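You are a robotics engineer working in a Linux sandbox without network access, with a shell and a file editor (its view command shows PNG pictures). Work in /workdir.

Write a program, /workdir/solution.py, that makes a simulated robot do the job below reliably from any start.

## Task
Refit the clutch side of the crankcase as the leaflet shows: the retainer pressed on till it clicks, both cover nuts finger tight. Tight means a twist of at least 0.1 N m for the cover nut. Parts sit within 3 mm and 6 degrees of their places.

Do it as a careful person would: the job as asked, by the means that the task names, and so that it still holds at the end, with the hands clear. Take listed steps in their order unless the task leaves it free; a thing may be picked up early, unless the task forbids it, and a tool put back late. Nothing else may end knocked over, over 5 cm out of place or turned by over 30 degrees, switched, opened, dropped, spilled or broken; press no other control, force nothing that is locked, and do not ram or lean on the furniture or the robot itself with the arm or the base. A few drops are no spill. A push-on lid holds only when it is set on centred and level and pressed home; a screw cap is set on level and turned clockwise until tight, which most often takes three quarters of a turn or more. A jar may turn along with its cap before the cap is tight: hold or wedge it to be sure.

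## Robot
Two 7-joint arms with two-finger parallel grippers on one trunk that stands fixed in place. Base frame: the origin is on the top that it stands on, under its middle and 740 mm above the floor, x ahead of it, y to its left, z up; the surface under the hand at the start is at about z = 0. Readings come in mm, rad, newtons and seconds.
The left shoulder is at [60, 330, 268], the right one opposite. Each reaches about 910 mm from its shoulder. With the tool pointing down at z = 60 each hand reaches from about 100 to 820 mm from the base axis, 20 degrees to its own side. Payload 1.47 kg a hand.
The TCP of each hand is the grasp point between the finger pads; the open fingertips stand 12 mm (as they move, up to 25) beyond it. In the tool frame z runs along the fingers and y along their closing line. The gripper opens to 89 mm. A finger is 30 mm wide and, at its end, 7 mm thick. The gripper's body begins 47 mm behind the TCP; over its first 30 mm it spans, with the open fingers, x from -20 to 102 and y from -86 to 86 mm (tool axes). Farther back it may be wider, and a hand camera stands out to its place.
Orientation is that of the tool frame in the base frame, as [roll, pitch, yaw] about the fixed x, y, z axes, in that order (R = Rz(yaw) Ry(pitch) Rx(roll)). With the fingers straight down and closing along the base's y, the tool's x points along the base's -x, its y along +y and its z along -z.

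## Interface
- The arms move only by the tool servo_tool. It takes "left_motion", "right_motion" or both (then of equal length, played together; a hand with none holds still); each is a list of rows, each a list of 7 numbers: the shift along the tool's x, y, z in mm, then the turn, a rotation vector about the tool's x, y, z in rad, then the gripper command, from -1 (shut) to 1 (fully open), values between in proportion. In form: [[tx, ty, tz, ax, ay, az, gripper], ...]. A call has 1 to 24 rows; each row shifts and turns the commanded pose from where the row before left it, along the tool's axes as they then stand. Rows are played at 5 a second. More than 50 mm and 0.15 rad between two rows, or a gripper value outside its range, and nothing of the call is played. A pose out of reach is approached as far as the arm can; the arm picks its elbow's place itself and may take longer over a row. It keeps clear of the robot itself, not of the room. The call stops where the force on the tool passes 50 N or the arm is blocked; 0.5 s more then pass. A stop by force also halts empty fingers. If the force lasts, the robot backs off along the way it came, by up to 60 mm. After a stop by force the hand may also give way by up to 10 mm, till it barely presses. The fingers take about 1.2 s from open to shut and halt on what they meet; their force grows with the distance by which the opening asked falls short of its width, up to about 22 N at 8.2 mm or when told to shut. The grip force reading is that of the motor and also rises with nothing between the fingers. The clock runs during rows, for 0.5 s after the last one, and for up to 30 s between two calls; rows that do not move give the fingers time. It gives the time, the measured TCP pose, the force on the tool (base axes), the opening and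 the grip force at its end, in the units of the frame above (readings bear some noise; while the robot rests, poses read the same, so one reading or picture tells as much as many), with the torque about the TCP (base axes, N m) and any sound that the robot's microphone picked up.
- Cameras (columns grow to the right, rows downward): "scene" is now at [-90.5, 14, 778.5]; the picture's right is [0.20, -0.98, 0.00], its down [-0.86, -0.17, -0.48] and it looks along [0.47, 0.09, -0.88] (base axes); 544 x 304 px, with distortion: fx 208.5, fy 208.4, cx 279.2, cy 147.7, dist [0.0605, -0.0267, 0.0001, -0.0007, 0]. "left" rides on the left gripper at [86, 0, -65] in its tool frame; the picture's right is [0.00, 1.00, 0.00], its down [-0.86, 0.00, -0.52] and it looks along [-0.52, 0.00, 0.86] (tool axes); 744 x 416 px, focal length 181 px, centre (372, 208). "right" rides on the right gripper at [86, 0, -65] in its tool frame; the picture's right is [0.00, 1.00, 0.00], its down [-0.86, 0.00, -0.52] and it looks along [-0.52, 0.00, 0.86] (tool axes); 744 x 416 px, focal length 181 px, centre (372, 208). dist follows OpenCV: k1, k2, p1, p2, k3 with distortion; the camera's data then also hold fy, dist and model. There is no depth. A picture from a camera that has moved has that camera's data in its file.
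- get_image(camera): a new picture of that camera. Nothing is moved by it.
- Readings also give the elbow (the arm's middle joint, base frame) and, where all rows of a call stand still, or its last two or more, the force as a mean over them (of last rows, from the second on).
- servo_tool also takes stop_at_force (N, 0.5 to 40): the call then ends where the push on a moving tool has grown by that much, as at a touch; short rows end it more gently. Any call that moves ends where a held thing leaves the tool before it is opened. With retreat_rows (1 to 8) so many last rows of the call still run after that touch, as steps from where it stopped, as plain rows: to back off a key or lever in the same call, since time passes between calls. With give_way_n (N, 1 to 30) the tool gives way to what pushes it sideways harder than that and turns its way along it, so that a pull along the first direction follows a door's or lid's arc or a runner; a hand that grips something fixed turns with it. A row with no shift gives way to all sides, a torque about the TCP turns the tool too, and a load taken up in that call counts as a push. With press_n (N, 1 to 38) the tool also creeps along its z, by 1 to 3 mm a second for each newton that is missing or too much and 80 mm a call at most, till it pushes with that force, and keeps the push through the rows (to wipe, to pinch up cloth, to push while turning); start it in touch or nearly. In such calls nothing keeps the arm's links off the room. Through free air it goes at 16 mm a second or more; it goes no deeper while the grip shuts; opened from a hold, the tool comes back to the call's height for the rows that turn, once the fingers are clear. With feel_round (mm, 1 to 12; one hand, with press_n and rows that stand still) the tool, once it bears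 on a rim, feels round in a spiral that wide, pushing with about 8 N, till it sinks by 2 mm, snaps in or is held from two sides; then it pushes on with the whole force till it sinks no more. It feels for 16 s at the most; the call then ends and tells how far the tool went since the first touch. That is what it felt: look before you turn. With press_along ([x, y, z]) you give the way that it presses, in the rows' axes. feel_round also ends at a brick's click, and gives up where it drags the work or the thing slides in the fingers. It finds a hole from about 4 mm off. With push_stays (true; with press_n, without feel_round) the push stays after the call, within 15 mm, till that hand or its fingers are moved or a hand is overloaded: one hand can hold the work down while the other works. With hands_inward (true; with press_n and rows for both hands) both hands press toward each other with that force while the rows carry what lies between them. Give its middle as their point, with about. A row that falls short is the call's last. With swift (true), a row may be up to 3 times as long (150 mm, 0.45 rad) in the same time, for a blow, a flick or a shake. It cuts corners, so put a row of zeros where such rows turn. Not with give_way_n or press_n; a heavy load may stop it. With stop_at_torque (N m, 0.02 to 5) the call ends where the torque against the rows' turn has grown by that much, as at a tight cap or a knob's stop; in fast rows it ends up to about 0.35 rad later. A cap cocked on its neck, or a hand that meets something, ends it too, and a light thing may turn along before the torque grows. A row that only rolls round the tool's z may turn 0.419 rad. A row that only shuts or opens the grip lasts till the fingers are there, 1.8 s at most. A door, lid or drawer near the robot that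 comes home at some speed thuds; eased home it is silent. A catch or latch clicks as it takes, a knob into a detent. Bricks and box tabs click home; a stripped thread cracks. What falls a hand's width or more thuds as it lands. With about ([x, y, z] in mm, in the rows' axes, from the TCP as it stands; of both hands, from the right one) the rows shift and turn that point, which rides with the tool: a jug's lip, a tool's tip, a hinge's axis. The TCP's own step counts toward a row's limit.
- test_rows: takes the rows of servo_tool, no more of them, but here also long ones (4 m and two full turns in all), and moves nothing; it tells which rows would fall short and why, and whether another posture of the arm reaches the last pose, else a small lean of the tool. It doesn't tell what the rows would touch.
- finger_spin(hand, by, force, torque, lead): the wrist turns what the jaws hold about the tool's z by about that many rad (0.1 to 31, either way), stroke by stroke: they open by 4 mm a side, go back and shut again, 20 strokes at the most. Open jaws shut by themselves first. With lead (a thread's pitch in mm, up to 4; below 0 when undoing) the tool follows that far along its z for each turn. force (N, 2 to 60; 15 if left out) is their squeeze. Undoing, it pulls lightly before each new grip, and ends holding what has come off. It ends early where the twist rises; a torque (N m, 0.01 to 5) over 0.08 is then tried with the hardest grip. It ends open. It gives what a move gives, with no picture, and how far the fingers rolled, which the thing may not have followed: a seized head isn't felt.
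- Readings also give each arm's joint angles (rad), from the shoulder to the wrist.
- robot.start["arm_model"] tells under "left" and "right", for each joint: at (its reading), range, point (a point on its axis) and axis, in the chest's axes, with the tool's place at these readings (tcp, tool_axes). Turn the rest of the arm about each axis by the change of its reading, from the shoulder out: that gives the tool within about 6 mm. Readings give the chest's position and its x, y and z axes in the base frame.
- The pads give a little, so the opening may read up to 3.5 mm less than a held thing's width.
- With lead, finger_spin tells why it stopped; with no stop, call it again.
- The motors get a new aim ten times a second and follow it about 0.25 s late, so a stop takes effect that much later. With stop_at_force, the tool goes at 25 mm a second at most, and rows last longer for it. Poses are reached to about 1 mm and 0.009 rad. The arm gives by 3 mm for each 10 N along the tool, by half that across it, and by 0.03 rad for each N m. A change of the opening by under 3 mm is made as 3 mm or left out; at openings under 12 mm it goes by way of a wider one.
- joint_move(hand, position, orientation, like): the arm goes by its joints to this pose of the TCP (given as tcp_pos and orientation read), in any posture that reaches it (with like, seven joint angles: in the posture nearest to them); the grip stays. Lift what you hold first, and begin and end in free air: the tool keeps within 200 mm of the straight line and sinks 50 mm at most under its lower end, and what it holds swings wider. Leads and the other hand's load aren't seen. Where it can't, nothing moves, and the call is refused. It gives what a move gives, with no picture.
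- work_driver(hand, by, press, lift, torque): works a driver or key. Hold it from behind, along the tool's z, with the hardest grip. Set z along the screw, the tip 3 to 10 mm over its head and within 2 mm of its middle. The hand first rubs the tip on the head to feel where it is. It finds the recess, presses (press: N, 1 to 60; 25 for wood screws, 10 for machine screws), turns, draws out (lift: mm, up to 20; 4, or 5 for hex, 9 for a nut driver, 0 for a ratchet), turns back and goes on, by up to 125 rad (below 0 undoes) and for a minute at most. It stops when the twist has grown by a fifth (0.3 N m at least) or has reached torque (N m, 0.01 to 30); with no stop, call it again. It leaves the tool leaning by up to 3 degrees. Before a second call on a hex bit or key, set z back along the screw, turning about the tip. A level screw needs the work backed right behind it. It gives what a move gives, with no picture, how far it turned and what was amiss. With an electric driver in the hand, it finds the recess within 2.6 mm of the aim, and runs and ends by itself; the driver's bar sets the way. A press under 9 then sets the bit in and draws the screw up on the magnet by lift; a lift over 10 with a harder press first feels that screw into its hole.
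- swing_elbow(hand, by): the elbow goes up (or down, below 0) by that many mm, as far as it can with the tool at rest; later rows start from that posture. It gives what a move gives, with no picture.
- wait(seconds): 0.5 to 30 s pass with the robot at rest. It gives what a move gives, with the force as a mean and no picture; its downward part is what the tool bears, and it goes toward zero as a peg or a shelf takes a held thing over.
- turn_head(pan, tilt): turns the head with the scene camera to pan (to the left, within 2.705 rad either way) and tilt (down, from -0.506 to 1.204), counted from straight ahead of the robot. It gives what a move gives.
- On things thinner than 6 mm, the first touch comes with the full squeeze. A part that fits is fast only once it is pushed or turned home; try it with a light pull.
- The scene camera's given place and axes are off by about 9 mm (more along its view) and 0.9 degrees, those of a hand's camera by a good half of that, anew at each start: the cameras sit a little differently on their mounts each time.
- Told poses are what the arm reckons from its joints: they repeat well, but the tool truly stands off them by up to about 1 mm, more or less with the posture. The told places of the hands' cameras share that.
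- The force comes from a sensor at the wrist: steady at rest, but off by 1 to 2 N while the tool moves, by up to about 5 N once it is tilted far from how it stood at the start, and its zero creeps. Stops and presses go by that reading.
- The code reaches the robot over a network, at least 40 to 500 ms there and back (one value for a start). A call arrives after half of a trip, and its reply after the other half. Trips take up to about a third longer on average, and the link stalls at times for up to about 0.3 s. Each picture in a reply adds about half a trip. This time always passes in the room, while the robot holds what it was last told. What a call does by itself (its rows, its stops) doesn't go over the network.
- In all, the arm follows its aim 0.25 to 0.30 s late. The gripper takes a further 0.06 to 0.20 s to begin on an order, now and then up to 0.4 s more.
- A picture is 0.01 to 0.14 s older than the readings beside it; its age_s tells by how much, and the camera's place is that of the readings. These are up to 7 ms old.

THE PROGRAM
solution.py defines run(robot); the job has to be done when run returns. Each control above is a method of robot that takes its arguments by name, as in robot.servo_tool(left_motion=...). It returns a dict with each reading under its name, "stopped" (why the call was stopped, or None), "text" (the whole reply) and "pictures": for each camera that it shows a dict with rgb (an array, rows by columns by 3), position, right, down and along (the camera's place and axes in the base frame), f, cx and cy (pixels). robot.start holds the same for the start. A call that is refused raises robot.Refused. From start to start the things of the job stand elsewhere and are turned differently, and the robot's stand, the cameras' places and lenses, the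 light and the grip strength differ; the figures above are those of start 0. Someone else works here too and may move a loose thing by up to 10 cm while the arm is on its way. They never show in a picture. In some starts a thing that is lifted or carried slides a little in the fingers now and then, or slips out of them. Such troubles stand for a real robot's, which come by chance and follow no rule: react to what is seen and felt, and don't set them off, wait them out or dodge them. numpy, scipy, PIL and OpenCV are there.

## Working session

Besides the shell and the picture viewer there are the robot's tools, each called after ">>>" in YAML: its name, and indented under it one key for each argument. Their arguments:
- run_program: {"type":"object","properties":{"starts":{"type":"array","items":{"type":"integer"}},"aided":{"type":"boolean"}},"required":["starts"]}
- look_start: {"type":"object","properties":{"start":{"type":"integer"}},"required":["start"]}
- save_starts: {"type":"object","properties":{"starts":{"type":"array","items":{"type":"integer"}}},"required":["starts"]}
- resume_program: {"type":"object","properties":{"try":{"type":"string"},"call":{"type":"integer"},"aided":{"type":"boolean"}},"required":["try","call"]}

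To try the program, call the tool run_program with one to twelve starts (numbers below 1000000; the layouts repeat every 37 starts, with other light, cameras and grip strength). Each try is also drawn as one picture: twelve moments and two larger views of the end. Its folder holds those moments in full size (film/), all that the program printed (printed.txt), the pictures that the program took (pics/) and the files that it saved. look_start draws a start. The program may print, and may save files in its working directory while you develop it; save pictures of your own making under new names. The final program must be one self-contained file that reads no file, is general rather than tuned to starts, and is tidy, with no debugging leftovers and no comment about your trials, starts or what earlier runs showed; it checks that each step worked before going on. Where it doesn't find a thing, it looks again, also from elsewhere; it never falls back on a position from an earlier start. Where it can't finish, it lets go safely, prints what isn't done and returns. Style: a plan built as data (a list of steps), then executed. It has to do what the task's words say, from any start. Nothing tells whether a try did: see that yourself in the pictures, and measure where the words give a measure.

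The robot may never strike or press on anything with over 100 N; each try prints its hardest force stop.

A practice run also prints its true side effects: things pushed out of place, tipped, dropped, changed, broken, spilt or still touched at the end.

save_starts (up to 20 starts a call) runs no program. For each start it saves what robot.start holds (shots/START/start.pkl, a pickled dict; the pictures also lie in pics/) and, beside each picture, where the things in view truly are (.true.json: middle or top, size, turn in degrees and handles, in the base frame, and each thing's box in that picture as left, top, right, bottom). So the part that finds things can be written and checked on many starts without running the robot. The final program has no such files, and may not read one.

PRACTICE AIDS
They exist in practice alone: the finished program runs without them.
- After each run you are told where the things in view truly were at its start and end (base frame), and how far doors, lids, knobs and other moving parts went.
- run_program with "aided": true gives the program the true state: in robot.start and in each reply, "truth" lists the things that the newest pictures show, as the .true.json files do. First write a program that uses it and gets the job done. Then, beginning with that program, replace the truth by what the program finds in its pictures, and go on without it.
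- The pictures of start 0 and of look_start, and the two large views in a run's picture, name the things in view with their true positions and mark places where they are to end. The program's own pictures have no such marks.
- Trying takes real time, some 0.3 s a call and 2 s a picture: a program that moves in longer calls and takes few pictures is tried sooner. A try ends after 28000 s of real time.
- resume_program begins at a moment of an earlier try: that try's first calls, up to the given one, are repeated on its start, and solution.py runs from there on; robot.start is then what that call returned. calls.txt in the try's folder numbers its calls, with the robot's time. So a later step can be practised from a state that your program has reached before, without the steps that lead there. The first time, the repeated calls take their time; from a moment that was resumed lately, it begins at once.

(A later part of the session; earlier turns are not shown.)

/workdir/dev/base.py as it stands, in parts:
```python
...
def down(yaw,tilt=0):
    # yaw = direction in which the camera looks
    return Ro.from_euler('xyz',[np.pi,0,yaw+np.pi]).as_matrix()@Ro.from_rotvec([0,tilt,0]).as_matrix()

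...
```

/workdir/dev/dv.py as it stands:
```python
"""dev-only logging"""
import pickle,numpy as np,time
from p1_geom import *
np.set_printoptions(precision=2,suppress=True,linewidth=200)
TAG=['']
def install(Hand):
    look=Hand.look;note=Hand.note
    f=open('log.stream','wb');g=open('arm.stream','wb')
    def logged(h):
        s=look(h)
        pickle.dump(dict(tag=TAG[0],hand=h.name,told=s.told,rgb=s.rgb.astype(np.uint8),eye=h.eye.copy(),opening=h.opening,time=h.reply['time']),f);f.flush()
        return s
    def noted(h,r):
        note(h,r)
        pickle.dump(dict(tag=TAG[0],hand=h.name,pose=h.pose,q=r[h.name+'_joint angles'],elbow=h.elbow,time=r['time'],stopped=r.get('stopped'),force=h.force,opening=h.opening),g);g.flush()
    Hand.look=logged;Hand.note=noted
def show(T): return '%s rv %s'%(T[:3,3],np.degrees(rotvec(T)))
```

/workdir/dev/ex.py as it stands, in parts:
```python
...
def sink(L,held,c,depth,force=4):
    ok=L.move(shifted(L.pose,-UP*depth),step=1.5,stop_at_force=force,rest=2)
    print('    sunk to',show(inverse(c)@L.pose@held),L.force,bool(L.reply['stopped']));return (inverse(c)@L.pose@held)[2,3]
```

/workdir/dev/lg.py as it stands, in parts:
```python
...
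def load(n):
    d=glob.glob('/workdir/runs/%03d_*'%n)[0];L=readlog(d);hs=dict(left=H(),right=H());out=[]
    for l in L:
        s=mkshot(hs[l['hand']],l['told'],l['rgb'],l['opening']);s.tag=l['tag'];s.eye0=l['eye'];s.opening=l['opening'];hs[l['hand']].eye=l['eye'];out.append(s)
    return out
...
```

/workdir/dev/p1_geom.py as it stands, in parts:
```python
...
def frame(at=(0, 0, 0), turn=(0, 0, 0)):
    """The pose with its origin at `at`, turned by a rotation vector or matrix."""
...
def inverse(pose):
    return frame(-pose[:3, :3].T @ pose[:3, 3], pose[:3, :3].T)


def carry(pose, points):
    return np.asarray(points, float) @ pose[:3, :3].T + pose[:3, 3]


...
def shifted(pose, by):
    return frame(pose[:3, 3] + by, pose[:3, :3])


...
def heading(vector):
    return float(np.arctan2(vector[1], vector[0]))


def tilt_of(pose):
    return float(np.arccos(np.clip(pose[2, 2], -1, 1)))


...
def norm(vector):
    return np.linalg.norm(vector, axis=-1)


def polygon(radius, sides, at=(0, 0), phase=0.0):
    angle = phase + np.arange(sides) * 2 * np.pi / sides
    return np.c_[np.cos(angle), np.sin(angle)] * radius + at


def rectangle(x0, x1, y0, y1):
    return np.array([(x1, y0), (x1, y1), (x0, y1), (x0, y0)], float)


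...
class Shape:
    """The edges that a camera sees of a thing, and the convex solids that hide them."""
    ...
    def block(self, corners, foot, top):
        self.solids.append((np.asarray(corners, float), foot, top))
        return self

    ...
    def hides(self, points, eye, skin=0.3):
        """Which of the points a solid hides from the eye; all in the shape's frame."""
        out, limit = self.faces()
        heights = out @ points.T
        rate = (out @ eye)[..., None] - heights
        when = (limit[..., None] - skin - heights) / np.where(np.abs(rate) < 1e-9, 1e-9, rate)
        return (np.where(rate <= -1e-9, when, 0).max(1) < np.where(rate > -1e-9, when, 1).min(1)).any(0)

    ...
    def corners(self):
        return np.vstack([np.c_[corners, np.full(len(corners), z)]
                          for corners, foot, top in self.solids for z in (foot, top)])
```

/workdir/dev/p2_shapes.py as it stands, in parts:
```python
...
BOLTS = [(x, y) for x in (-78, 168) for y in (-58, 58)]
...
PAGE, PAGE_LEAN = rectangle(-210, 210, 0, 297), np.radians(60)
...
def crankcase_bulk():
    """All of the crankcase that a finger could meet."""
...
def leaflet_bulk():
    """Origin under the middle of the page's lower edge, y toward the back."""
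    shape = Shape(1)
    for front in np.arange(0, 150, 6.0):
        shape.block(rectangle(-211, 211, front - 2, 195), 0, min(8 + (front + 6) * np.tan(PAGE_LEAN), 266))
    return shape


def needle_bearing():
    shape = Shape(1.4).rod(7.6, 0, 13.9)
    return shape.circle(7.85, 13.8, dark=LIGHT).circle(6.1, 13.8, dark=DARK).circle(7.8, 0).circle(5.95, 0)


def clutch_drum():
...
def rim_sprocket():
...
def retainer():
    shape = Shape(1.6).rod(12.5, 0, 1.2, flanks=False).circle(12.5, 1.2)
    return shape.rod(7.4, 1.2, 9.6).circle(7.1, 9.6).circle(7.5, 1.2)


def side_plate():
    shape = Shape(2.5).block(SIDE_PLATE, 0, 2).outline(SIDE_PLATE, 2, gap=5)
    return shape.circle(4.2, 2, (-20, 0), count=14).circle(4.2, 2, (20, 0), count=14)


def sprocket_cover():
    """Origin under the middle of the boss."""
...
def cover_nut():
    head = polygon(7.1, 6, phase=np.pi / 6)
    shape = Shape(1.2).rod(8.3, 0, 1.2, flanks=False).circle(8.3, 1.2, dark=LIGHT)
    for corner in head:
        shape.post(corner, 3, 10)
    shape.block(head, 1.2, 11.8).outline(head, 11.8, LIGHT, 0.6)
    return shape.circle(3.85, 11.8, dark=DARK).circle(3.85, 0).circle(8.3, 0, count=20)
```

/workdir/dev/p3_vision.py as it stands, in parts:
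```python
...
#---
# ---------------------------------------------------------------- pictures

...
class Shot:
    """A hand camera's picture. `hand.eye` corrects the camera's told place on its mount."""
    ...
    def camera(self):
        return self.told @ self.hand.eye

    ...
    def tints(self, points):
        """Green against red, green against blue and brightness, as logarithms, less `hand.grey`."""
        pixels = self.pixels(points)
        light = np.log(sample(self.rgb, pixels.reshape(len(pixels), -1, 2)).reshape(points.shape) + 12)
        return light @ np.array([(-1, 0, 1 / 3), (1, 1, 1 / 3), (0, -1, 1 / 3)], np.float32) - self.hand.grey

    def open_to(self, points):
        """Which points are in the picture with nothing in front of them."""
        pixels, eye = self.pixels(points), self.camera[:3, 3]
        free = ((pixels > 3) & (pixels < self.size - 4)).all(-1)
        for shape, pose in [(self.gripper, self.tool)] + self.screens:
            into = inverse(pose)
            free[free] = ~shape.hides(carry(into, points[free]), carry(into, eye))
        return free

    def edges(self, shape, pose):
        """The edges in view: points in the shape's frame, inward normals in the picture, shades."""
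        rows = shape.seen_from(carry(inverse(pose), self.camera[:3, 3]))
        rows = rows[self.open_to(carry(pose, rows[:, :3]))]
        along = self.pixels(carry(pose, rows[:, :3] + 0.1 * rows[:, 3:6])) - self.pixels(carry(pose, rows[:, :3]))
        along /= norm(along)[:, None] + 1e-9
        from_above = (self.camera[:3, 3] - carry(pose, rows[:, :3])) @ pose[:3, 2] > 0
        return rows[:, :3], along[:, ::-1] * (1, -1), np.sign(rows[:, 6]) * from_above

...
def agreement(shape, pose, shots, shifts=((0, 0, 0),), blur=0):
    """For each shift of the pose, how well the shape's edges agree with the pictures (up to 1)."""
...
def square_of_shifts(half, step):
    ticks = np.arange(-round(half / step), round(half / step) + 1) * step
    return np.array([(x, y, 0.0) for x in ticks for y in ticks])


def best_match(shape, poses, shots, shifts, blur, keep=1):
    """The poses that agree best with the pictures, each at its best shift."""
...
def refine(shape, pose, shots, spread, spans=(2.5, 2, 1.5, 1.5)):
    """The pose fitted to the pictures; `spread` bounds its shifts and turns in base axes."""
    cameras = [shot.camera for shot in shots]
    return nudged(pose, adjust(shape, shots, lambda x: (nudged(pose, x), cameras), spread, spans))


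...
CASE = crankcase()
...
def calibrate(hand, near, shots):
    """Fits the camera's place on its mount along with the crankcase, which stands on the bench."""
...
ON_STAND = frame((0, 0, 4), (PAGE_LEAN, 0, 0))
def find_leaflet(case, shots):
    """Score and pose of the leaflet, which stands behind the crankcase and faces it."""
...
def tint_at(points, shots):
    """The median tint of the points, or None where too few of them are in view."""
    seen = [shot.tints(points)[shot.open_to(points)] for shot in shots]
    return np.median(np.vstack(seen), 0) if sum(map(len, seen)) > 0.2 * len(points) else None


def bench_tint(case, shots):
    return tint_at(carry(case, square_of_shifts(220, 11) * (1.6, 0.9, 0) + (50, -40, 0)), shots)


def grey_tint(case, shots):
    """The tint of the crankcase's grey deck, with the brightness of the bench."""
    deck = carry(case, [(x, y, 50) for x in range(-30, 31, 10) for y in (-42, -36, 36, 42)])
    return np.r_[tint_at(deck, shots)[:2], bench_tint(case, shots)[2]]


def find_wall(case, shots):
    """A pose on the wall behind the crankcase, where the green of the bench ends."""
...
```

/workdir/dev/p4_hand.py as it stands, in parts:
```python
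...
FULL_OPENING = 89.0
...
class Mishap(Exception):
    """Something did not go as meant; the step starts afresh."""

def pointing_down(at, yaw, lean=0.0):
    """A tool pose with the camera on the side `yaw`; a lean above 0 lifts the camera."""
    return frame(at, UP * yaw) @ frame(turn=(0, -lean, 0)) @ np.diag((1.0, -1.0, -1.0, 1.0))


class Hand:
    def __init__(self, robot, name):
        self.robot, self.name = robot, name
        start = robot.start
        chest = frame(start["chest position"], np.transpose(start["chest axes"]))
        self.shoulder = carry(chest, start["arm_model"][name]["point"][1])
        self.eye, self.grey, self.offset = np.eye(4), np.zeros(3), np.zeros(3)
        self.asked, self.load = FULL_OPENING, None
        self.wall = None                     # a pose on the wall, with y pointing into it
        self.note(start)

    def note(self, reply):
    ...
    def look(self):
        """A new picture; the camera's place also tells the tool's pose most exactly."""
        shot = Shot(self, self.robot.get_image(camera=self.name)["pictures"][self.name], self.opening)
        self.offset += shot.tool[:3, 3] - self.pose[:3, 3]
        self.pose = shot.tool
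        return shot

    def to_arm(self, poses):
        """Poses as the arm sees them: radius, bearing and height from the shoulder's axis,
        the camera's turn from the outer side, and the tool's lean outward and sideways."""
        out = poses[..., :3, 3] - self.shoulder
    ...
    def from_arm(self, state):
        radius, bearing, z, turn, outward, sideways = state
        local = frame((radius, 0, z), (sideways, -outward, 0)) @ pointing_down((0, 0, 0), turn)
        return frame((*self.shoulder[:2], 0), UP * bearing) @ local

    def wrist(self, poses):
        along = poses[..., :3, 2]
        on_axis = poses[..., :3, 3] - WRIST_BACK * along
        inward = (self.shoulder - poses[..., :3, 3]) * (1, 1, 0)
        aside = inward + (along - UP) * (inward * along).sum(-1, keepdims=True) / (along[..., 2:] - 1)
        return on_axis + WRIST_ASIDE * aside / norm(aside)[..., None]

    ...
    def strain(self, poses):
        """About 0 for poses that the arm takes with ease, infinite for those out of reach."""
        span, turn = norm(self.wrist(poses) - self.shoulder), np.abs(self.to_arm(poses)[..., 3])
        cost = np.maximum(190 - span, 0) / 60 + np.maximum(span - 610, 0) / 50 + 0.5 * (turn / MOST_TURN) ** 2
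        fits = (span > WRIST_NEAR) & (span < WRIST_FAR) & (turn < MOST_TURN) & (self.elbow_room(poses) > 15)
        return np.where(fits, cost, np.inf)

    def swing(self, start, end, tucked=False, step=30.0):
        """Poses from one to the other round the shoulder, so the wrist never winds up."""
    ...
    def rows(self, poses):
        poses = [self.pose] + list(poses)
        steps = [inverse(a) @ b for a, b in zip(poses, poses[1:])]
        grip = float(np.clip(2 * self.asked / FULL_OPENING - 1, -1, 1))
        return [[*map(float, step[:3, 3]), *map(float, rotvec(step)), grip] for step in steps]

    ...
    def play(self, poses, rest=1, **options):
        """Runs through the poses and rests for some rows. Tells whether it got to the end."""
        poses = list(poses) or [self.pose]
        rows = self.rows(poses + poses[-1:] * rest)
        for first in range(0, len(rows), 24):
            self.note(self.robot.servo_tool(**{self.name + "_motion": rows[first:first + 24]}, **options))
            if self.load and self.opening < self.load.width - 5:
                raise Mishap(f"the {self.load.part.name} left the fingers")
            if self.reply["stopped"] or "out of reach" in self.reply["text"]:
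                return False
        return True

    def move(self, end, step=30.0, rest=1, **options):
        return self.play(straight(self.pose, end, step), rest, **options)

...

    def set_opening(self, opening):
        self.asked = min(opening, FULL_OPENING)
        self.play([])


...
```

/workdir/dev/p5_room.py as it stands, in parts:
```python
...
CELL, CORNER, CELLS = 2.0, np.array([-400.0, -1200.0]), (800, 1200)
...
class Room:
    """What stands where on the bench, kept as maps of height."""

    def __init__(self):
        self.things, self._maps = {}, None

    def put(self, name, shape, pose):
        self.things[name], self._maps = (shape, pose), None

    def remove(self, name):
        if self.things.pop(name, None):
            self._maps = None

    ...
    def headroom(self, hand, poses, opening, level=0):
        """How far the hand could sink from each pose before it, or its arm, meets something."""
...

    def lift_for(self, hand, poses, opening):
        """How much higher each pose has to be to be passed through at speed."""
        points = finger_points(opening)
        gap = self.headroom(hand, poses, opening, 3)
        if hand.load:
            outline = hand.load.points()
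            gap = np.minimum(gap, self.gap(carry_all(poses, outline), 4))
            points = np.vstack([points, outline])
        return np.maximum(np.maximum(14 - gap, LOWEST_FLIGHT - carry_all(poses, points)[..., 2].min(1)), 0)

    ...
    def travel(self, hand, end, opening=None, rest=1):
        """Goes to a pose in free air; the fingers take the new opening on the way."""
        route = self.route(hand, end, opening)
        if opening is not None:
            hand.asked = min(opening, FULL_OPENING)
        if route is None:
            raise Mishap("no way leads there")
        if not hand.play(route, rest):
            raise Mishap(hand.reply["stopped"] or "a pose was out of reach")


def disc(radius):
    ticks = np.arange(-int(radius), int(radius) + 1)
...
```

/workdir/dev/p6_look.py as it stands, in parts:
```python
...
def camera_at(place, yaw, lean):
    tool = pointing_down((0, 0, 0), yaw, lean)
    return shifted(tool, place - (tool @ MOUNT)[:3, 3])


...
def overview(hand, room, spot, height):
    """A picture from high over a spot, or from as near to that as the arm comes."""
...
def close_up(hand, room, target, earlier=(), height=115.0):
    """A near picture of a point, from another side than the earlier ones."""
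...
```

```bash
cd /workdir; tail -40 runs/012_start16/printed.txt | cut -c1-330; tail -32 runs/012_start16/solution.py
```

```text
  placed [ 1.88 -2.39 77.38] rv [ 0.1  -1.23 -0.4 ] [0.37]
TRUTH [('sprocket cover', [440.0, 364.0, 89.0], -135.0, 0, [72.0, 107.0]), ('cover nut', [457.0, 107.0, 6.0], 87.0, 0, [0.0, 12.0]), ('cover nut', [362.0, 120.0, 6.0], -90.0, 0, [0.0, 12.0])]
nut seen [457.85 107.21  -0.19] rv [ 0.    0.   87.15] d [ 0.85  0.21 -0.19] [0.56]
down tcp [457.89 107.6   28.47] F [ 0.3  0.5 -0.3] w 27.2 ff 0.0 t 259.1 []
  at grasp [ 0.2   0.36 28.88] rv [ 127.29 -127.15   -0.44] refit [-0.02  0.14 28.88] rv [ 127.33 -127.11   -0.44]
shut tcp [457.8  107.64  28.69] F [ 0.1  0.6 -0.2] w 12.8 ff 27.8 t 261.1 []
lift tcp [457.7  107.24  68.29] F [ 0.3  0.5 -0.3] w 12.8 ff 28.2 t 262.5 []
  held [ 0.2   0.   28.88] rv [ 127.29 -127.15   -0.44] -> [-0.2  -0.06 28.88] rv [ 127.31 -126.8    -0.83] [0.4]
  hover: part in case [ 69.54   0.   106.  ] rv [  0.33   0.03 -90.45] case d [-0.94 -0.56 -0.06] [0.34] [0.13]
    sunk to [ 68.56   0.27 102.09] rv [ -0.36   0.43 -89.99] [0.6 0.8 0.2] True
spin tcp [414.7  340.99 129.74] F [ 0.4  0.4 -0.4] w 21.2 ff 0.1 t 333.8 ['fingers rolled: 20.071', 'strokes: 7']
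[ 68.7   -0.48 100.92] rv [-1.61 -0.06 19.21] [-0.05, 0.07, -0.01] [ 1.22 -0.62 -1.21  2.54 -0.71  1.   -3.06]
TRUTH [('cover nut', [416.0, 341.0, 104.0], 65.0, 0, [98.0, 110.0]), ('cover nut', [362.0, 120.0, 6.0], -90.0, 0, [0.0, 12.0])]
spin tcp [415.48 340.05 125.96] F [ 0.3  0.5 -0.1] w 20.4 ff 0.1 t 395.0 ['fingers rolled: 15.533', 'strokes: 6']
[68.64  0.46 97.14] rv [-2.    0.35 29.52] [-0.07, 0.04, -0.01] [ 1.02 -0.4  -1.03  2.56 -0.48  0.87 -3.06]
TRUTH [('cover nut', [416.0, 341.0, 101.0], -105.0, 0, [95.0, 107.0]), ('cover nut', [362.0, 120.0, 6.0], -90.0, 0, [0.0, 12.0])]
spin tcp [415.14 340.66 125.54] F [ 0.4  0.3 -0.3] w 20.4 ff 0.0 t 419.6 ['fingers rolled: 2.304', 'strokes: 3', 'stopped: the twist at the wrist rose to the torque asked for']
[68.4  -0.29 96.73] rv [ -0.34   0.25 129.12] [-0.03, 0.05, 0.0] [ 0.57 -0.26 -0.6   2.58 -0.23  0.79 -1.52]
TRUTH [('cover nut', [416.0, 341.0, 101.0], 118.0, 0, [95.0, 107.0]), ('cover nut', [362.0, 120.0, 6.0], -90.0, 0, [0.0, 12.0])]
  placed [71.17  1.09 95.69] rv [ -0.36   0.43 129.2 ] [0.6]
TRUTH [('cover nut', [416.0, 341.0, 101.0], 118.0, 0, [95.0, 107.0]), ('cover nut', [362.0, 120.0, 6.0], -90.0, 0, [0.0, 12.0])]
nut seen [361.52 119.33  -0.2 ] rv [  0.     0.   -89.76] d [-0.48 -0.67 -0.2 ] [0.58]
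down tcp [360.93 119.82  27.65] F [ 0.4  0.4 -0.1] w 26.4 ff 0.0 t 432.4 []
  at grasp [ 0.18 -0.02 27.99] rv [-173.74  -46.74   -0.58] refit [ 0.37 -0.2  28.  ] rv [-173.75  -46.68   -0.58]
shut tcp [361.5  119.56  27.99] F [ 0.4  0.3 -0.1] w 12.8 ff 27.8 t 434.6 []
lift tcp [361.5  118.96  67.99] F [ 0.3  0.2 -0.4] w 12.8 ff 27.9 t 436.0 []
  held [ 0.18  0.   27.99] rv [-173.74  -46.74   -0.58] -> [ 0.33 -0.37 28.  ] rv [-173.73  -46.5     0.33] [0.6]
  hover: part in case [109.59   0.72 107.18] rv [  0.21   0.37 149.88] case d [-0.01 -0.08 -0.01] [0.3] [0.16]
    sunk to [110.16  -0.12 102.48] rv [ -0.07  -0.15 149.87] [0.3 0.7 0.1] True
spin tcp [386.34 312.54 127.33] F [-0.2  0.4 -0.2] w 21.2 ff 0.1 t 508.4 ['fingers rolled: 20.071', 'strokes: 7']
[110.32  -0.72  99.34] rv [   0.25   -0.76 -100.12] [-0.06, -0.04, -0.01] [ 1.04 -0.57 -1.    2.65 -0.6   0.93 -3.06]
TRUTH [('cover nut', [416.0, 341.0, 101.0], 118.0, 0, [95.0, 107.0]), ('cover nut', [387.0, 313.0, 104.0], -55.0, 0, [98.0, 110.0])]
spin tcp [385.53 312.96 123.49] F [ 0.2  0.4 -0.3] w 21.2 ff 0.1 t 569.6 ['fingers rolled: 15.708', 'strokes: 6']
[110.01  -1.72  95.51] rv [  -0.98   -0.09 -100.64] [-0.06, 0.04, -0.01] [ 1.03 -0.56 -0.98  2.66 -0.61  0.9  -3.06]
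TRUTH [('cover nut', [416.0, 341.0, 101.0], 118.0, 0, [95.0, 107.0]), ('cover nut', [387.0, 313.0, 101.0], 124.0, 0, [95.0, 107.0])]
spin tcp [386.11 311.9  122.56] F [ 0.2  0.4 -0.2] w 21.2 ff 0.0 t 593.7 ['fingers rolled: 1.885', 'strokes: 3', 'stopped: the twist at the wrist rose to the torque asked for']
[110.39  -0.4   94.57] rv [-0.54  0.63  8.75] [-0.08, 0.03, -0.01] [ 0.58 -0.36 -0.53  2.68 -0.28  0.8  -1.4 ]
TRUTH [('cover nut', [416.0, 341.0, 101.0], 118.0, 0, [95.0, 107.0]), ('cover nut', [387.0, 313.0, 101.0], -4.0, 0, [95.0, 107.0])]
  placed [110.94   0.71  94.81] rv [-0.52  0.57  8.8 ] [0.63]
TRUTH [('cover nut', [416.0, 341.0, 101.0], 118.0, 0, [95.0, 107.0]), ('cover nut', [387.0, 313.0, 101.0], -4.0, 0, [95.0, 107.0])]
import sys; sys.path.insert(0,'/workdir/dev')
from ex import *
def run(robot):
    L=Hand(robot,'left');L.note(robot.wait(seconds=.5));L.asked=30
    L.eye,case,T=pickle.load(open('/workdir/tmp/state.pkl','rb'));look(L)
    cy=heading(case[:,0])
    nuts=[frame((457,107,0),UP*np.radians(87)),frame((362,120,0),UP*np.radians(-90))]
    for name,w,tipz,z0,seat,x,P in [('plate',48,-2,106,68.4,90,T['plate']),('cover',50,24,106,70.4,0,T['cover']),('nut',13,3,106,95,70,nuts[0]),('nut',13,3,106,95,110,nuts[1])]:
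        az=heading(P[:3,3]-L.shoulder);py=heading(P[:,0])
        if name=='plate': az=py+np.pi
        if name=='cover': az=az+wrap(py+np.pi/2-az,np.pi)
        if name=='nut': az=az+wrap(py+np.pi/2-az,np.pi/3)
        held=pick(L,name,P,az,w,tipz)
        G=pointing_down((0,0,0),cy+np.pi);goal=inverse(case)@G@held;yaw=heading(goal[:,0])
        if name!='nut': yaw=0
        goal=frame((x,0,z0),UP*yaw)
        hop(L,case@goal@inverse(held));held,c=align(L,name,held,case,goal,1)
        z=sink(L,held,c,z0-seat+2);look(L,name+' sunk')
        if z>seat+4 and name!='nut':
            L.play([],rest=3,press_n=8,feel_round=3);say(L,'feel');print(show(inverse(c)@L.pose@held));look(L,name+' felt')
        if name=='nut':
            for i in range(3):
                L.reply=L.note(robot.finger_spin(hand='left',by=31,force=20,torque=0.2,lead=1.25));say(L,'spin');print(show(inverse(c)@L.pose@held),L.reply['left_torque'],L.joints);look(L,'spun');tell(robot,name)
                if L.reply['stopped']: break
        P=L.pose@held
        L.set_opening(w+14);L.move(shifted(L.pose,UP*45),rest=2);s=look(L,name+' done')
        P=refine(SH[name],P,[s],(1,1,1,.01,.01,.05));print('  placed',show(inverse(case)@P),agreement(SH[name],P,[s]))
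        tell(robot,name)
```

```bash
cd /workdir/dev; cp -r /workdir/dev /workdir/tmp/dev_backup1; python - <<'E'
def sub(f,a,b):
    s=open(f).read();assert s.count(a)==1,(f,a,s.count(a));open(f,'w').write(s.replace(a,b))
# --- pictures
sub('p3_vision.py','''    def open_to(self, points):
        """Which points are in the picture with nothing in front of them."""''','''    def open_to(self, points, of=None):
        """Which points (of some shape) are in the picture with nothing else in front of them."""''')
sub('p3_vision.py','''            into = inverse(pose)
            free[free] = ~shape.hides(carry(into, points[free]), carry(into, eye))''','''            if shape is not of:
                into = inverse(pose)
                free[free] = ~shape.hides(carry(into, points[free]), carry(into, eye))''')
sub('p3_vision.py','rows = rows[self.open_to(carry(pose, rows[:, :3]))]','rows = rows[self.open_to(carry(pose, rows[:, :3]), shape)]')
sub('p3_vision.py','''    return np.r_[tint_at(deck, shots)[:2], bench_tint(case, shots)[2]]''','''    return np.r_[tint_at(deck, shots)[:2], bench_tint(case, shots)[2]]''')
# --- hand
sub('p4_hand.py','''        self.wall = None                     # a pose on the wall, with y pointing into it
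''','''        self.wall = None                     # a pose on the wall, with y pointing into it
        self.screens = {}                    # by name: the shapes, with poses, that block the view
''')
sub('p4_hand.py','''        self.pose = shot.tool
        return shot
''','''        self.pose = shot.tool
        shot.screens = list(self.screens.values())
        if self.load:
            shot.screens.append((self.load.part.shape, self.pose @ self.load.held))
        return shot
''')
sub('p4_hand.py','''            if self.load and self.opening < self.load.width - 5:
                raise Mishap(f"the {self.load.part.name} left the fingers")
''','''            if self.load and (self.opening < self.load.width - 5 or "left the tool" in self.reply["text"]):
                self.load = None
                raise Mishap("it left the fingers")
''')
sub('p4_hand.py','''    def set_opening(self, opening):
        self.asked = min(opening, FULL_OPENING)
        self.play([])
''','''    def sink(self, z, step=1.5, force=4.0):
        """Goes straight down until it touches. Tells how far above the height z it ended."""
        if self.pose[2, 3] > z:
            self.move(shifted(self.pose, UP * (z - self.pose[2, 3])), step, stop_at_force=force)
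        return self.pose[2, 3] - z

    def set_opening(self, opening):
        self.asked = min(opening, FULL_OPENING)
        if not self.play([]):
            self.play([])

    def raise_elbow(self):
        """Brings the elbow back over the arm if it has swung out to the side."""
        across = np.cross(self.wrist(self.pose) - self.shoulder, UP)
        if abs((self.elbow - self.shoulder) @ across) > 70 * norm(across):
            self.note(self.robot.swing_elbow(hand=self.name, by=150))
''')
# --- room
sub('p5_room.py','''    def __init__(self):
        self.things, self._maps = {}, None
''','''    def __init__(self, things=()):
        self.things, self._maps = dict(things), None
''')
sub('p5_room.py','''            raise Mishap(hand.reply["stopped"] or "a pose was out of reach")
''','''            raise Mishap(hand.reply["stopped"] or "a pose was out of reach")
        if rest:
            hand.raise_elbow()
''')
sub('p5_room.py','''    def lift_for(self''','''    def effort(self, hand, poses, openings, least):
        """How hard it is to work at each pose: infinite with less than the least headroom."""
        tight, roomy = (np.min([self.headroom(hand, poses, each, level) for each in openings], 0) for level in (0, 1))
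        return np.where(tight > least, hand.strain(poses) + np.clip((least - roomy) / 4, 0, 0.8), np.inf)

    def lift_for(self''')
sub('p5_room.py','''            outline = hand.load.points()
''','''            outline = carry(hand.load.held, hand.load.part.hull)
''')
E
cat > p7_find.py <<'E'
from p6_look import *
#---
# ---------------------------------------------------------------- the parts

def ramp(value, zero, one):
    return np.clip((value - zero) / (one - zero), 0, 1)


def steel(tint):
    return ramp(np.hypot(tint[..., 0], tint[..., 1] + 0.02), 0.18, 0.06) * ramp(tint[..., 2], -0.9, -0.5)


def white(tint):
    return steel(tint) * ramp(tint[..., 2], -0.6, -0.2)


def black(tint):
    return ramp(tint[..., 2], -0.3, -0.7) * ramp(norm(tint[..., :2]), 0.4, 0.2)


def gold(tint):
    return ramp(tint[..., 1] + 0.6 * tint[..., 0], 0.2, 0.45)


def brass(tint):
    return ramp(tint[..., 1] - tint[..., 0], 0.1, 0.4) * ramp(tint[..., 0], -0.6, -0.4) * (1 - 0.7 * wood(tint))


def orange(tint):
    return ramp(tint[..., 0], -0.3, -0.55)


def wood(tint):
    return ramp(np.hypot(tint[..., 0] + 0.18, tint[..., 1] - 0.28), 0.16, 0.07) * ramp(tint[..., 2], -0.5, -0.2)


def ring_of(radius, z, at=(0, 0)):
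    return np.c_[polygon(radius, 12, at), np.full(12, z)]


@dataclass(eq=False)
class Part:
    name: str
    shape: Shape
    paint: Callable                          # how well a tint fits it, from 0 to 1
    core: np.ndarray                         # points inside its material
    blot: tuple                              # radii: it fills the first two, not the last two
    period: float                            # the turn after which it looks the same; 0 if round
    leans: tuple                             # tilts at which it can rest
    width: float                             # between the fingers
    flanks: tuple                            # half length, foot and top of the faces to be gripped
    skirt: tuple = (0, 0)                    # radius and top of a wider foot that is not to be gripped
    closing: tuple = ()                      # the directions that the fingers may close in; all if empty
    reach: float = 9.0                       # how far its middle may be from the middle of its blot

    def __post_init__(self):
        self.corners = self.shape.corners()
        low, high = self.corners.min(0), self.corners.max(0)
        self.middle, self.size = (low + high) / 2, high - low
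        self.small, self.oblong = self.size[0] < 30, self.period > 2
        grid = np.meshgrid(*(np.linspace(a, b, int(b - a) // 20 + 2) for a, b in zip(low, high)))
        self.hull = np.reshape(grid, (3, -1)).T

    def yaws(self):
        count = max(1, round(self.period / min(0.27, 4 / self.size[0] ** 0.8)))
        return np.arange(count) * self.period / count

    def resting(self, spot, turn):
        """The pose with this attitude that stands on the spot."""
        pose = frame(turn=turn)
        middle = carry(pose, self.middle)
        return shifted(pose, spot - (*middle[:2], carry(pose, self.corners)[:, 2].min()))

    def attitudes(self):
        upright = [frame(turn=UP * yaw) for yaw in self.yaws()]
        leaning = [frame(turn=(*axis, 0)) for lean in self.leans if lean < 3
                   for axis in polygon(lean, 8 if lean < 1 else 16)]
        flipped = [pose @ frame(turn=(np.pi, 0, 0)) for pose in upright if np.pi in self.leans]
        return upright, leaning, flipped


BEARING = Part("needle bearing", needle_bearing(), brass, ring_of(7, 13.5), (0, 8, 14, 20),
               0, (0.6, np.pi / 2), 15.3, (0, 0, 14))
DRUM = Part("clutch drum", clutch_drum(), steel, ring_of(22, 12), (0, 26, 36, 44),
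            np.pi / 3, (0.22, 2.65, np.pi), 60, (0, 0, 14), reach=12)
SPROCKET = Part("rim sprocket", rim_sprocket(), black, ring_of(15.8, 5), (10, 18, 23, 30),
                np.pi / 3, (0.3, 0.58), 35.5, (0, 0, 9))
RETAINER = Part("retainer", retainer(), gold, np.r_[ring_of(5, 6), ring_of(10, 0.6)], (0, 10, 17, 24),
                0, (0.35, 0.65, 2.1, np.pi), 16, (0, 1.2, 10), (12.5, 1.2))
PLATE = Part("side plate", side_plate(), white, np.r_[ring_of(13, 1, (-22, 0)), ring_of(13, 1, (22, 0))],
             (0, 22, 54, 62), 2 * np.pi, (), 50.5, (12, 0, 2), closing=(np.pi / 2,), reach=24)
COVER = Part("cover", sprocket_cover(), orange, np.r_[ring_of(33, 20), ring_of(14, 20, (90, 0))],
             (0, 30, 120, 124), 2 * np.pi, (), 50.5, (0, 23, 34), (60, 23), (-0.5, -0.25, 0, 0.25, 0.5), 72)
NUT = Part("cover nut", cover_nut(), steel, ring_of(5.3, 11), (0, 8, 14, 20),
           np.pi / 3, (0.35, 0.7, 1.7, np.pi), 13, (3, 1.2, 12), (8.5, 1.2), tuple(np.arange(3) * np.pi / 3))
PARTS = (COVER, PLATE, DRUM, SPROCKET, RETAINER, BEARING, NUT)       # the plainest to see first


def likeness(part, pose, shots):
    """How well the edges and the colour in the pictures fit the part at this pose."""
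    core = carry(pose, part.core)
    paint = [fit for shot in shots for fit in part.paint(shot.tints(core))[shot.open_to(core, part.shape)]]
    return agreement(part.shape, pose, shots)[0] * min(0.3 + sum(paint) / (len(paint) + 1), 1)


def spun(part, pose, shots):
    """The pose turned about the part's own axis to where it agrees best."""
    poses = [pose @ frame(turn=UP * yaw) for yaw in part.yaws()]
    return pose if part.oblong else best_match(part.shape, poses, shots, [(0, 0, 0)], 0.6)[0][1]


def oddness(part, pose, ground):
    """What speaks against a pose: that it sinks into the ground, leans or is upside down."""
    lowest, tilt = carry(pose, part.corners)[:, 2].min(), tilt_of(pose)
    under = ground.height(carry(pose, part.core))
    sunk = max(np.median(under) - 8 * np.sin(tilt) ** 0.5, under.min()) - lowest - 2
    return 0.03 * max(sunk, 0) + 0.04 * (tilt > 0.01) + 0.05 * (tilt > 2.4)


def match_part(part, spot, shots, ground, reach):
    """Likeness and pose of the part as it best fits the pictures within reach of the spot."""
    low, step = ground.height(spot + ring_of(part.size[1] / 2, 0)).min(), max(1.5, reach / 6)
    raised = np.array([0, ground.height(spot) - low, spot[2] - part.middle[2] - low - 4])
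    levels = np.unique(np.maximum(raised[:, None] + np.arange(0, 13, 4), 0) // 3 * 3)
    shifts = np.vstack([square_of_shifts(reach, step) + UP * z for z in levels])
    found = []
    for turns, keep in zip(part.attitudes(), (2, 5, 1)):
        poses = [part.resting(np.r_[spot[:2], low], turn[:3, :3]) for turn in turns]
        for _, pose in best_match(part.shape, poses, shots, shifts, 0.4 * step, keep):
            tilt = 0.2 if abs(pose[2, 2]) < 0.999 else 0
            pose = refine(part.shape, pose, shots, (5, 5, 4, tilt, tilt, 0.2), (1.5 + 0.5 * step, 2))
            tilt = max(tilt, 0.05 * part.oblong)
            pose = refine(part.shape, spun(part, pose, shots), shots, (3, 3, 3, tilt, tilt, 0.2), (2, 1.5, 1.5))
            found.append((likeness(part, pose, shots) - oddness(part, pose, ground), pose))
    return max(found, key=lambda match: match[0])


# ---------------------------------------------------------------- the bench from above

def ring_mean(image, inner, outer):
    ticks = np.arange(-(outer // 2), outer // 2 + 1) * CELL
    radius = np.hypot(ticks, ticks[:, None])
    inside = ((inner <= radius) & (radius <= outer)).astype(np.float32)
    return cv2.filter2D(image.astype(np.float32), -1, inside / inside.sum())


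class TopView:
    """Pictures fused into one view from above, each spot taken from the nearest ones."""

    def __init__(self, case, ground, green, shots):
        grid = np.meshgrid(np.arange(-620, 660, CELL), np.arange(-400, 400, CELL), [0.0], indexing="ij")
        self.points, self.shots = carry(case, np.concatenate(grid, -1)), shots
        self.points[..., 2] = ground.height(self.points)
        points = self.points + 9 * UP
        coarse, total, weights = points[2::4, 2::4], np.zeros(points.shape), np.full(points.shape[:2], 1e-9)
        for shot in shots:
            free = shot.open_to(coarse.reshape(-1, 3)).reshape(coarse.shape[:2])
            weight = ndimage.binary_erosion(free) * (250 / norm(coarse - shot.camera[:3, 3])) ** 8
            weight = cv2.resize(weight.astype(np.float32), points.shape[1::-1])
            total += shot.tints(points) * weight[..., None]
            weights += weight
        self.seen = weights > 1e-4
        self.tint = np.where(self.seen[..., None], total / weights[..., None], green).astype(np.float32)
        self.green = self.seen & (norm(self.tint[..., :2] - green[:2]) < 0.06)
        levels = np.clip(self.tint * (250, 250, 90) + 128, 0, 255).astype(np.uint8)
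        self.odd = ramp(norm(levels.astype(np.float32) - cv2.medianBlur(levels, 21)), 6, 50)
        bare, mat = np.argwhere(ndimage.binary_opening(self.green, np.ones((5, 5)))), 0 * levels[..., 0]
        if len(bare):
            cv2.fillConvexPoly(mat, cv2.convexHull(bare[:, ::-1]), 1)
        self.on_bench = ndimage.binary_erosion(mat, iterations=3)

    def boards(self):
        """The outlines of the wooden boards."""
        wooden = ndimage.binary_opening((wood(self.tint) > 0.5) & self.on_bench, np.ones((3, 3)))
        labels, count = ndimage.label(ndimage.binary_closing(wooden, np.ones((3, 3))))
        patches = [self.points[labels == k + 1][:, :2] for k in range(count)]
        return [cv2.boxPoints(cv2.minAreaRect(patch.astype(np.float32))) for patch in patches if len(patch) > 500]

    def spots(self, part, taken, ground):
        """Where the colours suggest that the part lies, the likeliest first."""
        paint = part.paint(self.tint) * (self.odd if part.small else 1)
        merit = ring_mean(paint, *part.blot[:2]) - ring_mean(paint, *part.blot[2:])
        floor = ground.height(self.points, 0)
        merit *= self.on_bench & self.seen & (taken.height(self.points, 0) < floor + 4)
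        merit *= np.where(floor > 12, 0.4, 1)
        peaks = (merit == ndimage.maximum_filter(merit, part.blot[1] + 3)) & (merit > 0.08)
        return sorted(zip(merit[peaks], self.points[peaks]), key=lambda spot: -spot[0])

    def sightings(self, part, taken, ground, most):
        """Poses at which the part may lie, the likeliest first; none where the room is taken."""
        found = []
        for merit, spot in self.spots(part, taken, ground)[:most]:
            shots = [shot for shot in self.shots if shot.open_to(spot[None] + 10 * UP)[0]]
            shots = sorted(shots, key=lambda shot: norm(shot.camera[:3, 3] - spot))[:3]
            score, pose = match_part(part, spot, shots, ground, part.reach)
            found.append((merit ** 2 * score, pose))
        return [pose for rank, pose in sorted(found, key=lambda match: -match[0]) if rank > 0.002]
E
cat > p8_bench.py <<'E'
from p7_find import *
#---
# ---------------------------------------------------------------- the work place

POLE = Shape(1).rod(32, 0, 900, flanks=False).rod(55, 0, 60, flanks=False)
ARM_FOOT = Shape(1).rod(66, 0, 30, flanks=False).rod(56, 30, 190, flanks=False)
WALL = Shape(1).block(rectangle(-1500, 1500, -15, 300), 0, 2000)
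SURVEY = (-350, -240, -120, 10, 140, 270, 400)       # along the crankcase's x
SURE = 0.34                                          # the likeness of a part that is really there


class Bench:
    """What is known of the work place, and the looking that keeps it up to date."""

    def __init__(self, robot):
        self.hands = [Hand(robot, name) for name in ("left", "right")]
        self.hand = self.case = self.green = self.view = None
        self.room = Room()                   # all that the hand has to keep clear of
        self.ground = Room()                 # all that a part can lie on
        self.loose = {}                      # by step: the pose of the part that waits for it
        self.room.put("pole", POLE, np.eye(4))

    def fix(self, name, bulk, pose, screen=None):
        self.room.put(name, bulk, pose)
        self.ground.put(name, bulk, pose)
        if screen:
            self.hand.screens[name] = screen, pose

    def lay(self, step, pose):
        """Notes where the step's part lies loose; None if it is in the hand or lost."""
        self.room.remove(step)
        self.ground.remove(step)
        self.hand.screens.pop(step, None)
        self.loose.pop(step, None)
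        if pose is not None:
            self.loose[step] = pose
            self.room.put(step, step.part.shape, pose)

    def find_case(self, robot):
        """Finds the crankcase, and picks the hand that is nearer to it."""
        shots = [Shot(hand, robot.start["pictures"][hand.name], hand.opening) for hand in self.hands]
        for turn in (1.2, -1.2, 0, None):
            score, self.case = max(map(find_crankcase, shots), key=lambda match: match[0])
            if score > 0.4:
                break
            if turn is None:
                raise Mishap("the crankcase is not in sight")
            for hand in self.hands:
                hand.play(hand.swing(hand.pose, hand.from_arm([380, hand.to_arm(hand.pose)[1], 460, turn, 0, 0])), 2)
            shots = [hand.look() for hand in self.hands]
        self.hand, helper = sorted(self.hands, key=lambda hand: norm(hand.shoulder - self.case[:3, 3]))
        _, bearing, _, turn, _, _ = helper.to_arm(helper.pose)
        helper.play(helper.swing(helper.pose, helper.from_arm([230, bearing, 620, turn, 0, 0]), step=44))
        self.hand.wall = find_wall(self.case, shots)
        self.room.put("wall", WALL, self.hand.wall)
        self.room.put("case", crankcase_bulk(), self.case)
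        return [shot for shot in shots if shot.hand is self.hand]

    def measure_case(self):
        """Pictures of the crankcase from three sides, which give its pose and the camera's."""
        hand, middle = self.hand, carry(self.case, (50, 0, 0))
        for height, spread in ((230, 1.9), (250, 1.5)):
            shots = []
            for turn in np.array([spread, 0, -spread]) * (np.sign(hand.to_arm(hand.pose)[3]) or 1):
                yaw = heading(middle - hand.shoulder) + turn
                pose = camera_at(middle + (50 * np.cos(yaw), 50 * np.sin(yaw), height), yaw, 0)
                if not shots:
                    self.room.travel(hand, frame((*pose[:2, 3], hand.pose[2, 3]), pose[:3, :3]), rest=0)
                self.room.travel(hand, pose, rest=2)
                shots.append(hand.look())
            case = calibrate(hand, self.case, shots)
            log("cal", [agreement(CASE, case, [shot])[0] for shot in shots])  #dbg
            if min(agreement(CASE, case, [shot])[0] for shot in shots) > 0.45:
                self.case = case
                return shots
            hand.eye = np.eye(4)
        raise Mishap("the crankcase could not be measured")

    def get_to_know(self, robot, steps):
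        """Finds the fixed things, and a likely place for each step's part."""
        first = self.find_case(robot)
        hand, shots = self.hand, self.measure_case()
        hand.grey = grey_tint(self.case, shots)
        self.green = bench_tint(self.case, shots)
        self.fix("case", crankcase_bulk(), self.case, CASE)
        leaflet = find_leaflet(self.case, shots + first)[1]
        self.room.put("leaflet", leaflet_bulk(), leaflet)
        hand.screens["leaflet"] = Shape(1).block(PAGE, -150, 2), leaflet @ ON_STAND
        hand.screens["pole"] = POLE, np.eye(4)
        for each in self.hands:
            foot = frame(each.shoulder * (1, 1, 0))
            self.room.put(each.name, ARM_FOOT, foot)
            hand.screens[each.name] = ARM_FOOT, foot
        for shot in shots:
            shot.screens = list(hand.screens.values())
        self.view = self.survey(1, shots)
        for k, outline in enumerate(self.view.boards()):
            self.fix(("board", k), Shape(1).block(outline, 0, 10), np.eye(4))
        for part in PARTS:
            waiting = [step for step in steps if step.part is part]
            most = 7 if part is NUT else 1 if part.oblong else 3
            for step, pose in zip(waiting, self.view.sightings(part, self.room, self.ground, most)):
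                self.lay(step, pose)
                log("seen", step.name, self.say(pose))  #dbg

    def say(self, pose):  #dbg
        pose = inverse(self.case) @ pose  #dbg
        return "%s tilt %.1f yaw %.1f" % (pose[:3, 3].round(1), np.degrees(tilt_of(pose)), np.degrees(heading(pose[:3, 0])))  #dbg
  #dbg
    def survey(self, side, shots=()):
        spots = [carry(self.case, (x, 110 * side * (-1) ** k, 0)) for k, x in enumerate(SURVEY)]
        return self.look_over(spots, 270, shots)

    def look_over(self, spots, height, shots=()):
        shots = list(shots) + [overview(self.hand, self.room, spot, height) for spot in spots]
        return TopView(self.case, self.ground, self.green, [shot for shot in shots if shot])

    def leads(self, part, last):
        """Places to look for a part at: where it last was, near there, then anywhere."""
        def sighted(view, most):
            taken = Room({name: thing for name, thing in self.room.things.items()
                          if name not in self.loose or not name.part.small})
            return [carry(pose, part.middle) for pose in view.sightings(part, taken, self.ground, 2 * most)[:most]]

        most = 4 if part.small else 2
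        if last is not None:
            spot = carry(last, part.middle)
            yield spot
            aside = np.cross(spot - self.hand.shoulder, UP)
            view = self.look_over([spot * (1, 1, 0) + side * aside / norm(aside) for side in (70, -70)], 220)
            yield from sighted(view, most)
        yield from sighted(self.view, most)
        for side in (-1, 1):
            self.view = self.survey(side)
            yield from sighted(self.view, 2 * most)

    def is_fixture(self, spot):
        """Whether the spot is a bolt head of the crankcase or a small part that is already fitted."""
        fitted = [pose[:3, 3] for shape, pose in self.ground.things.values() if shape is NUT.shape]
        return any(norm((spot - place)[:2]) < 9 for place in [*carry(self.case, np.c_[BOLTS, np.zeros(4)]), *fitted])

    def inspect(self, part, spot):
        """The part's pose and the close pictures that show it, or None if it is not at the spot."""
        shots, reach = [], max(9, part.reach / 3)
        for least in (0.5 * SURE, SURE):
            shot = close_up(self.hand, self.room, spot, shots, 165 if part is COVER else 115)
            if shot is None:
                return None
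            shots.append(shot)
            score, pose = match_part(part, spot, shots, self.ground, reach)
            log("  inspect", part.name, round(score, 2), round(likeness(part, pose, [shot]), 2), self.say(pose))  #dbg
            if score < least or likeness(part, pose, [shot]) < 0.5 * score:
                return None
        spot = carry(pose, part.middle)
        rivals = [other for other in PARTS if other is not part and other.small and part.small]
        if any(match_part(other, spot, shots, self.ground, 4.5)[0] > score for other in rivals):
            log("  rival")  #dbg
            return None
        return None if part.small and self.is_fixture(spot) else (pose, shots)

    def locate(self, step):
        """The pose of a part for the step, with the close pictures that show it."""
        part, last, empty = step.part, self.loose.get(step), []
        for spot in self.leads(part, last):
            if part.small and self.is_fixture(spot) or sum(norm(spot - tried) < 8 for tried in empty) > 1:
                continue
            self.lay(step, part.resting(spot - UP * part.middle[2], np.eye(3) if last is None else last[:3, :3]))
            found = self.inspect(part, spot)
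            self.lay(step, None)
            if found:
                for other, pose in list(self.loose.items()):
                    if other.part.small and norm(carry(pose, other.part.middle) - carry(found[0], part.middle)) < 10:
                        self.lay(other, None)
                self.lay(step, found[0])
                return found
            empty.append(spot)
        raise Lost(f"the {part.name} is nowhere to be seen")
E
python - <<'E'
def sub(f,a,b):
    s=open(f).read();assert s.count(a)==1,(f,a,s.count(a));open(f,'w').write(s.replace(a,b))
sub('/workdir/dev/p4_hand.py','''def pointing_down''','''class Lost(Mishap):
    """A thing could not be found anywhere."""


def pointing_down''')
E
```

```text
(no output)
```

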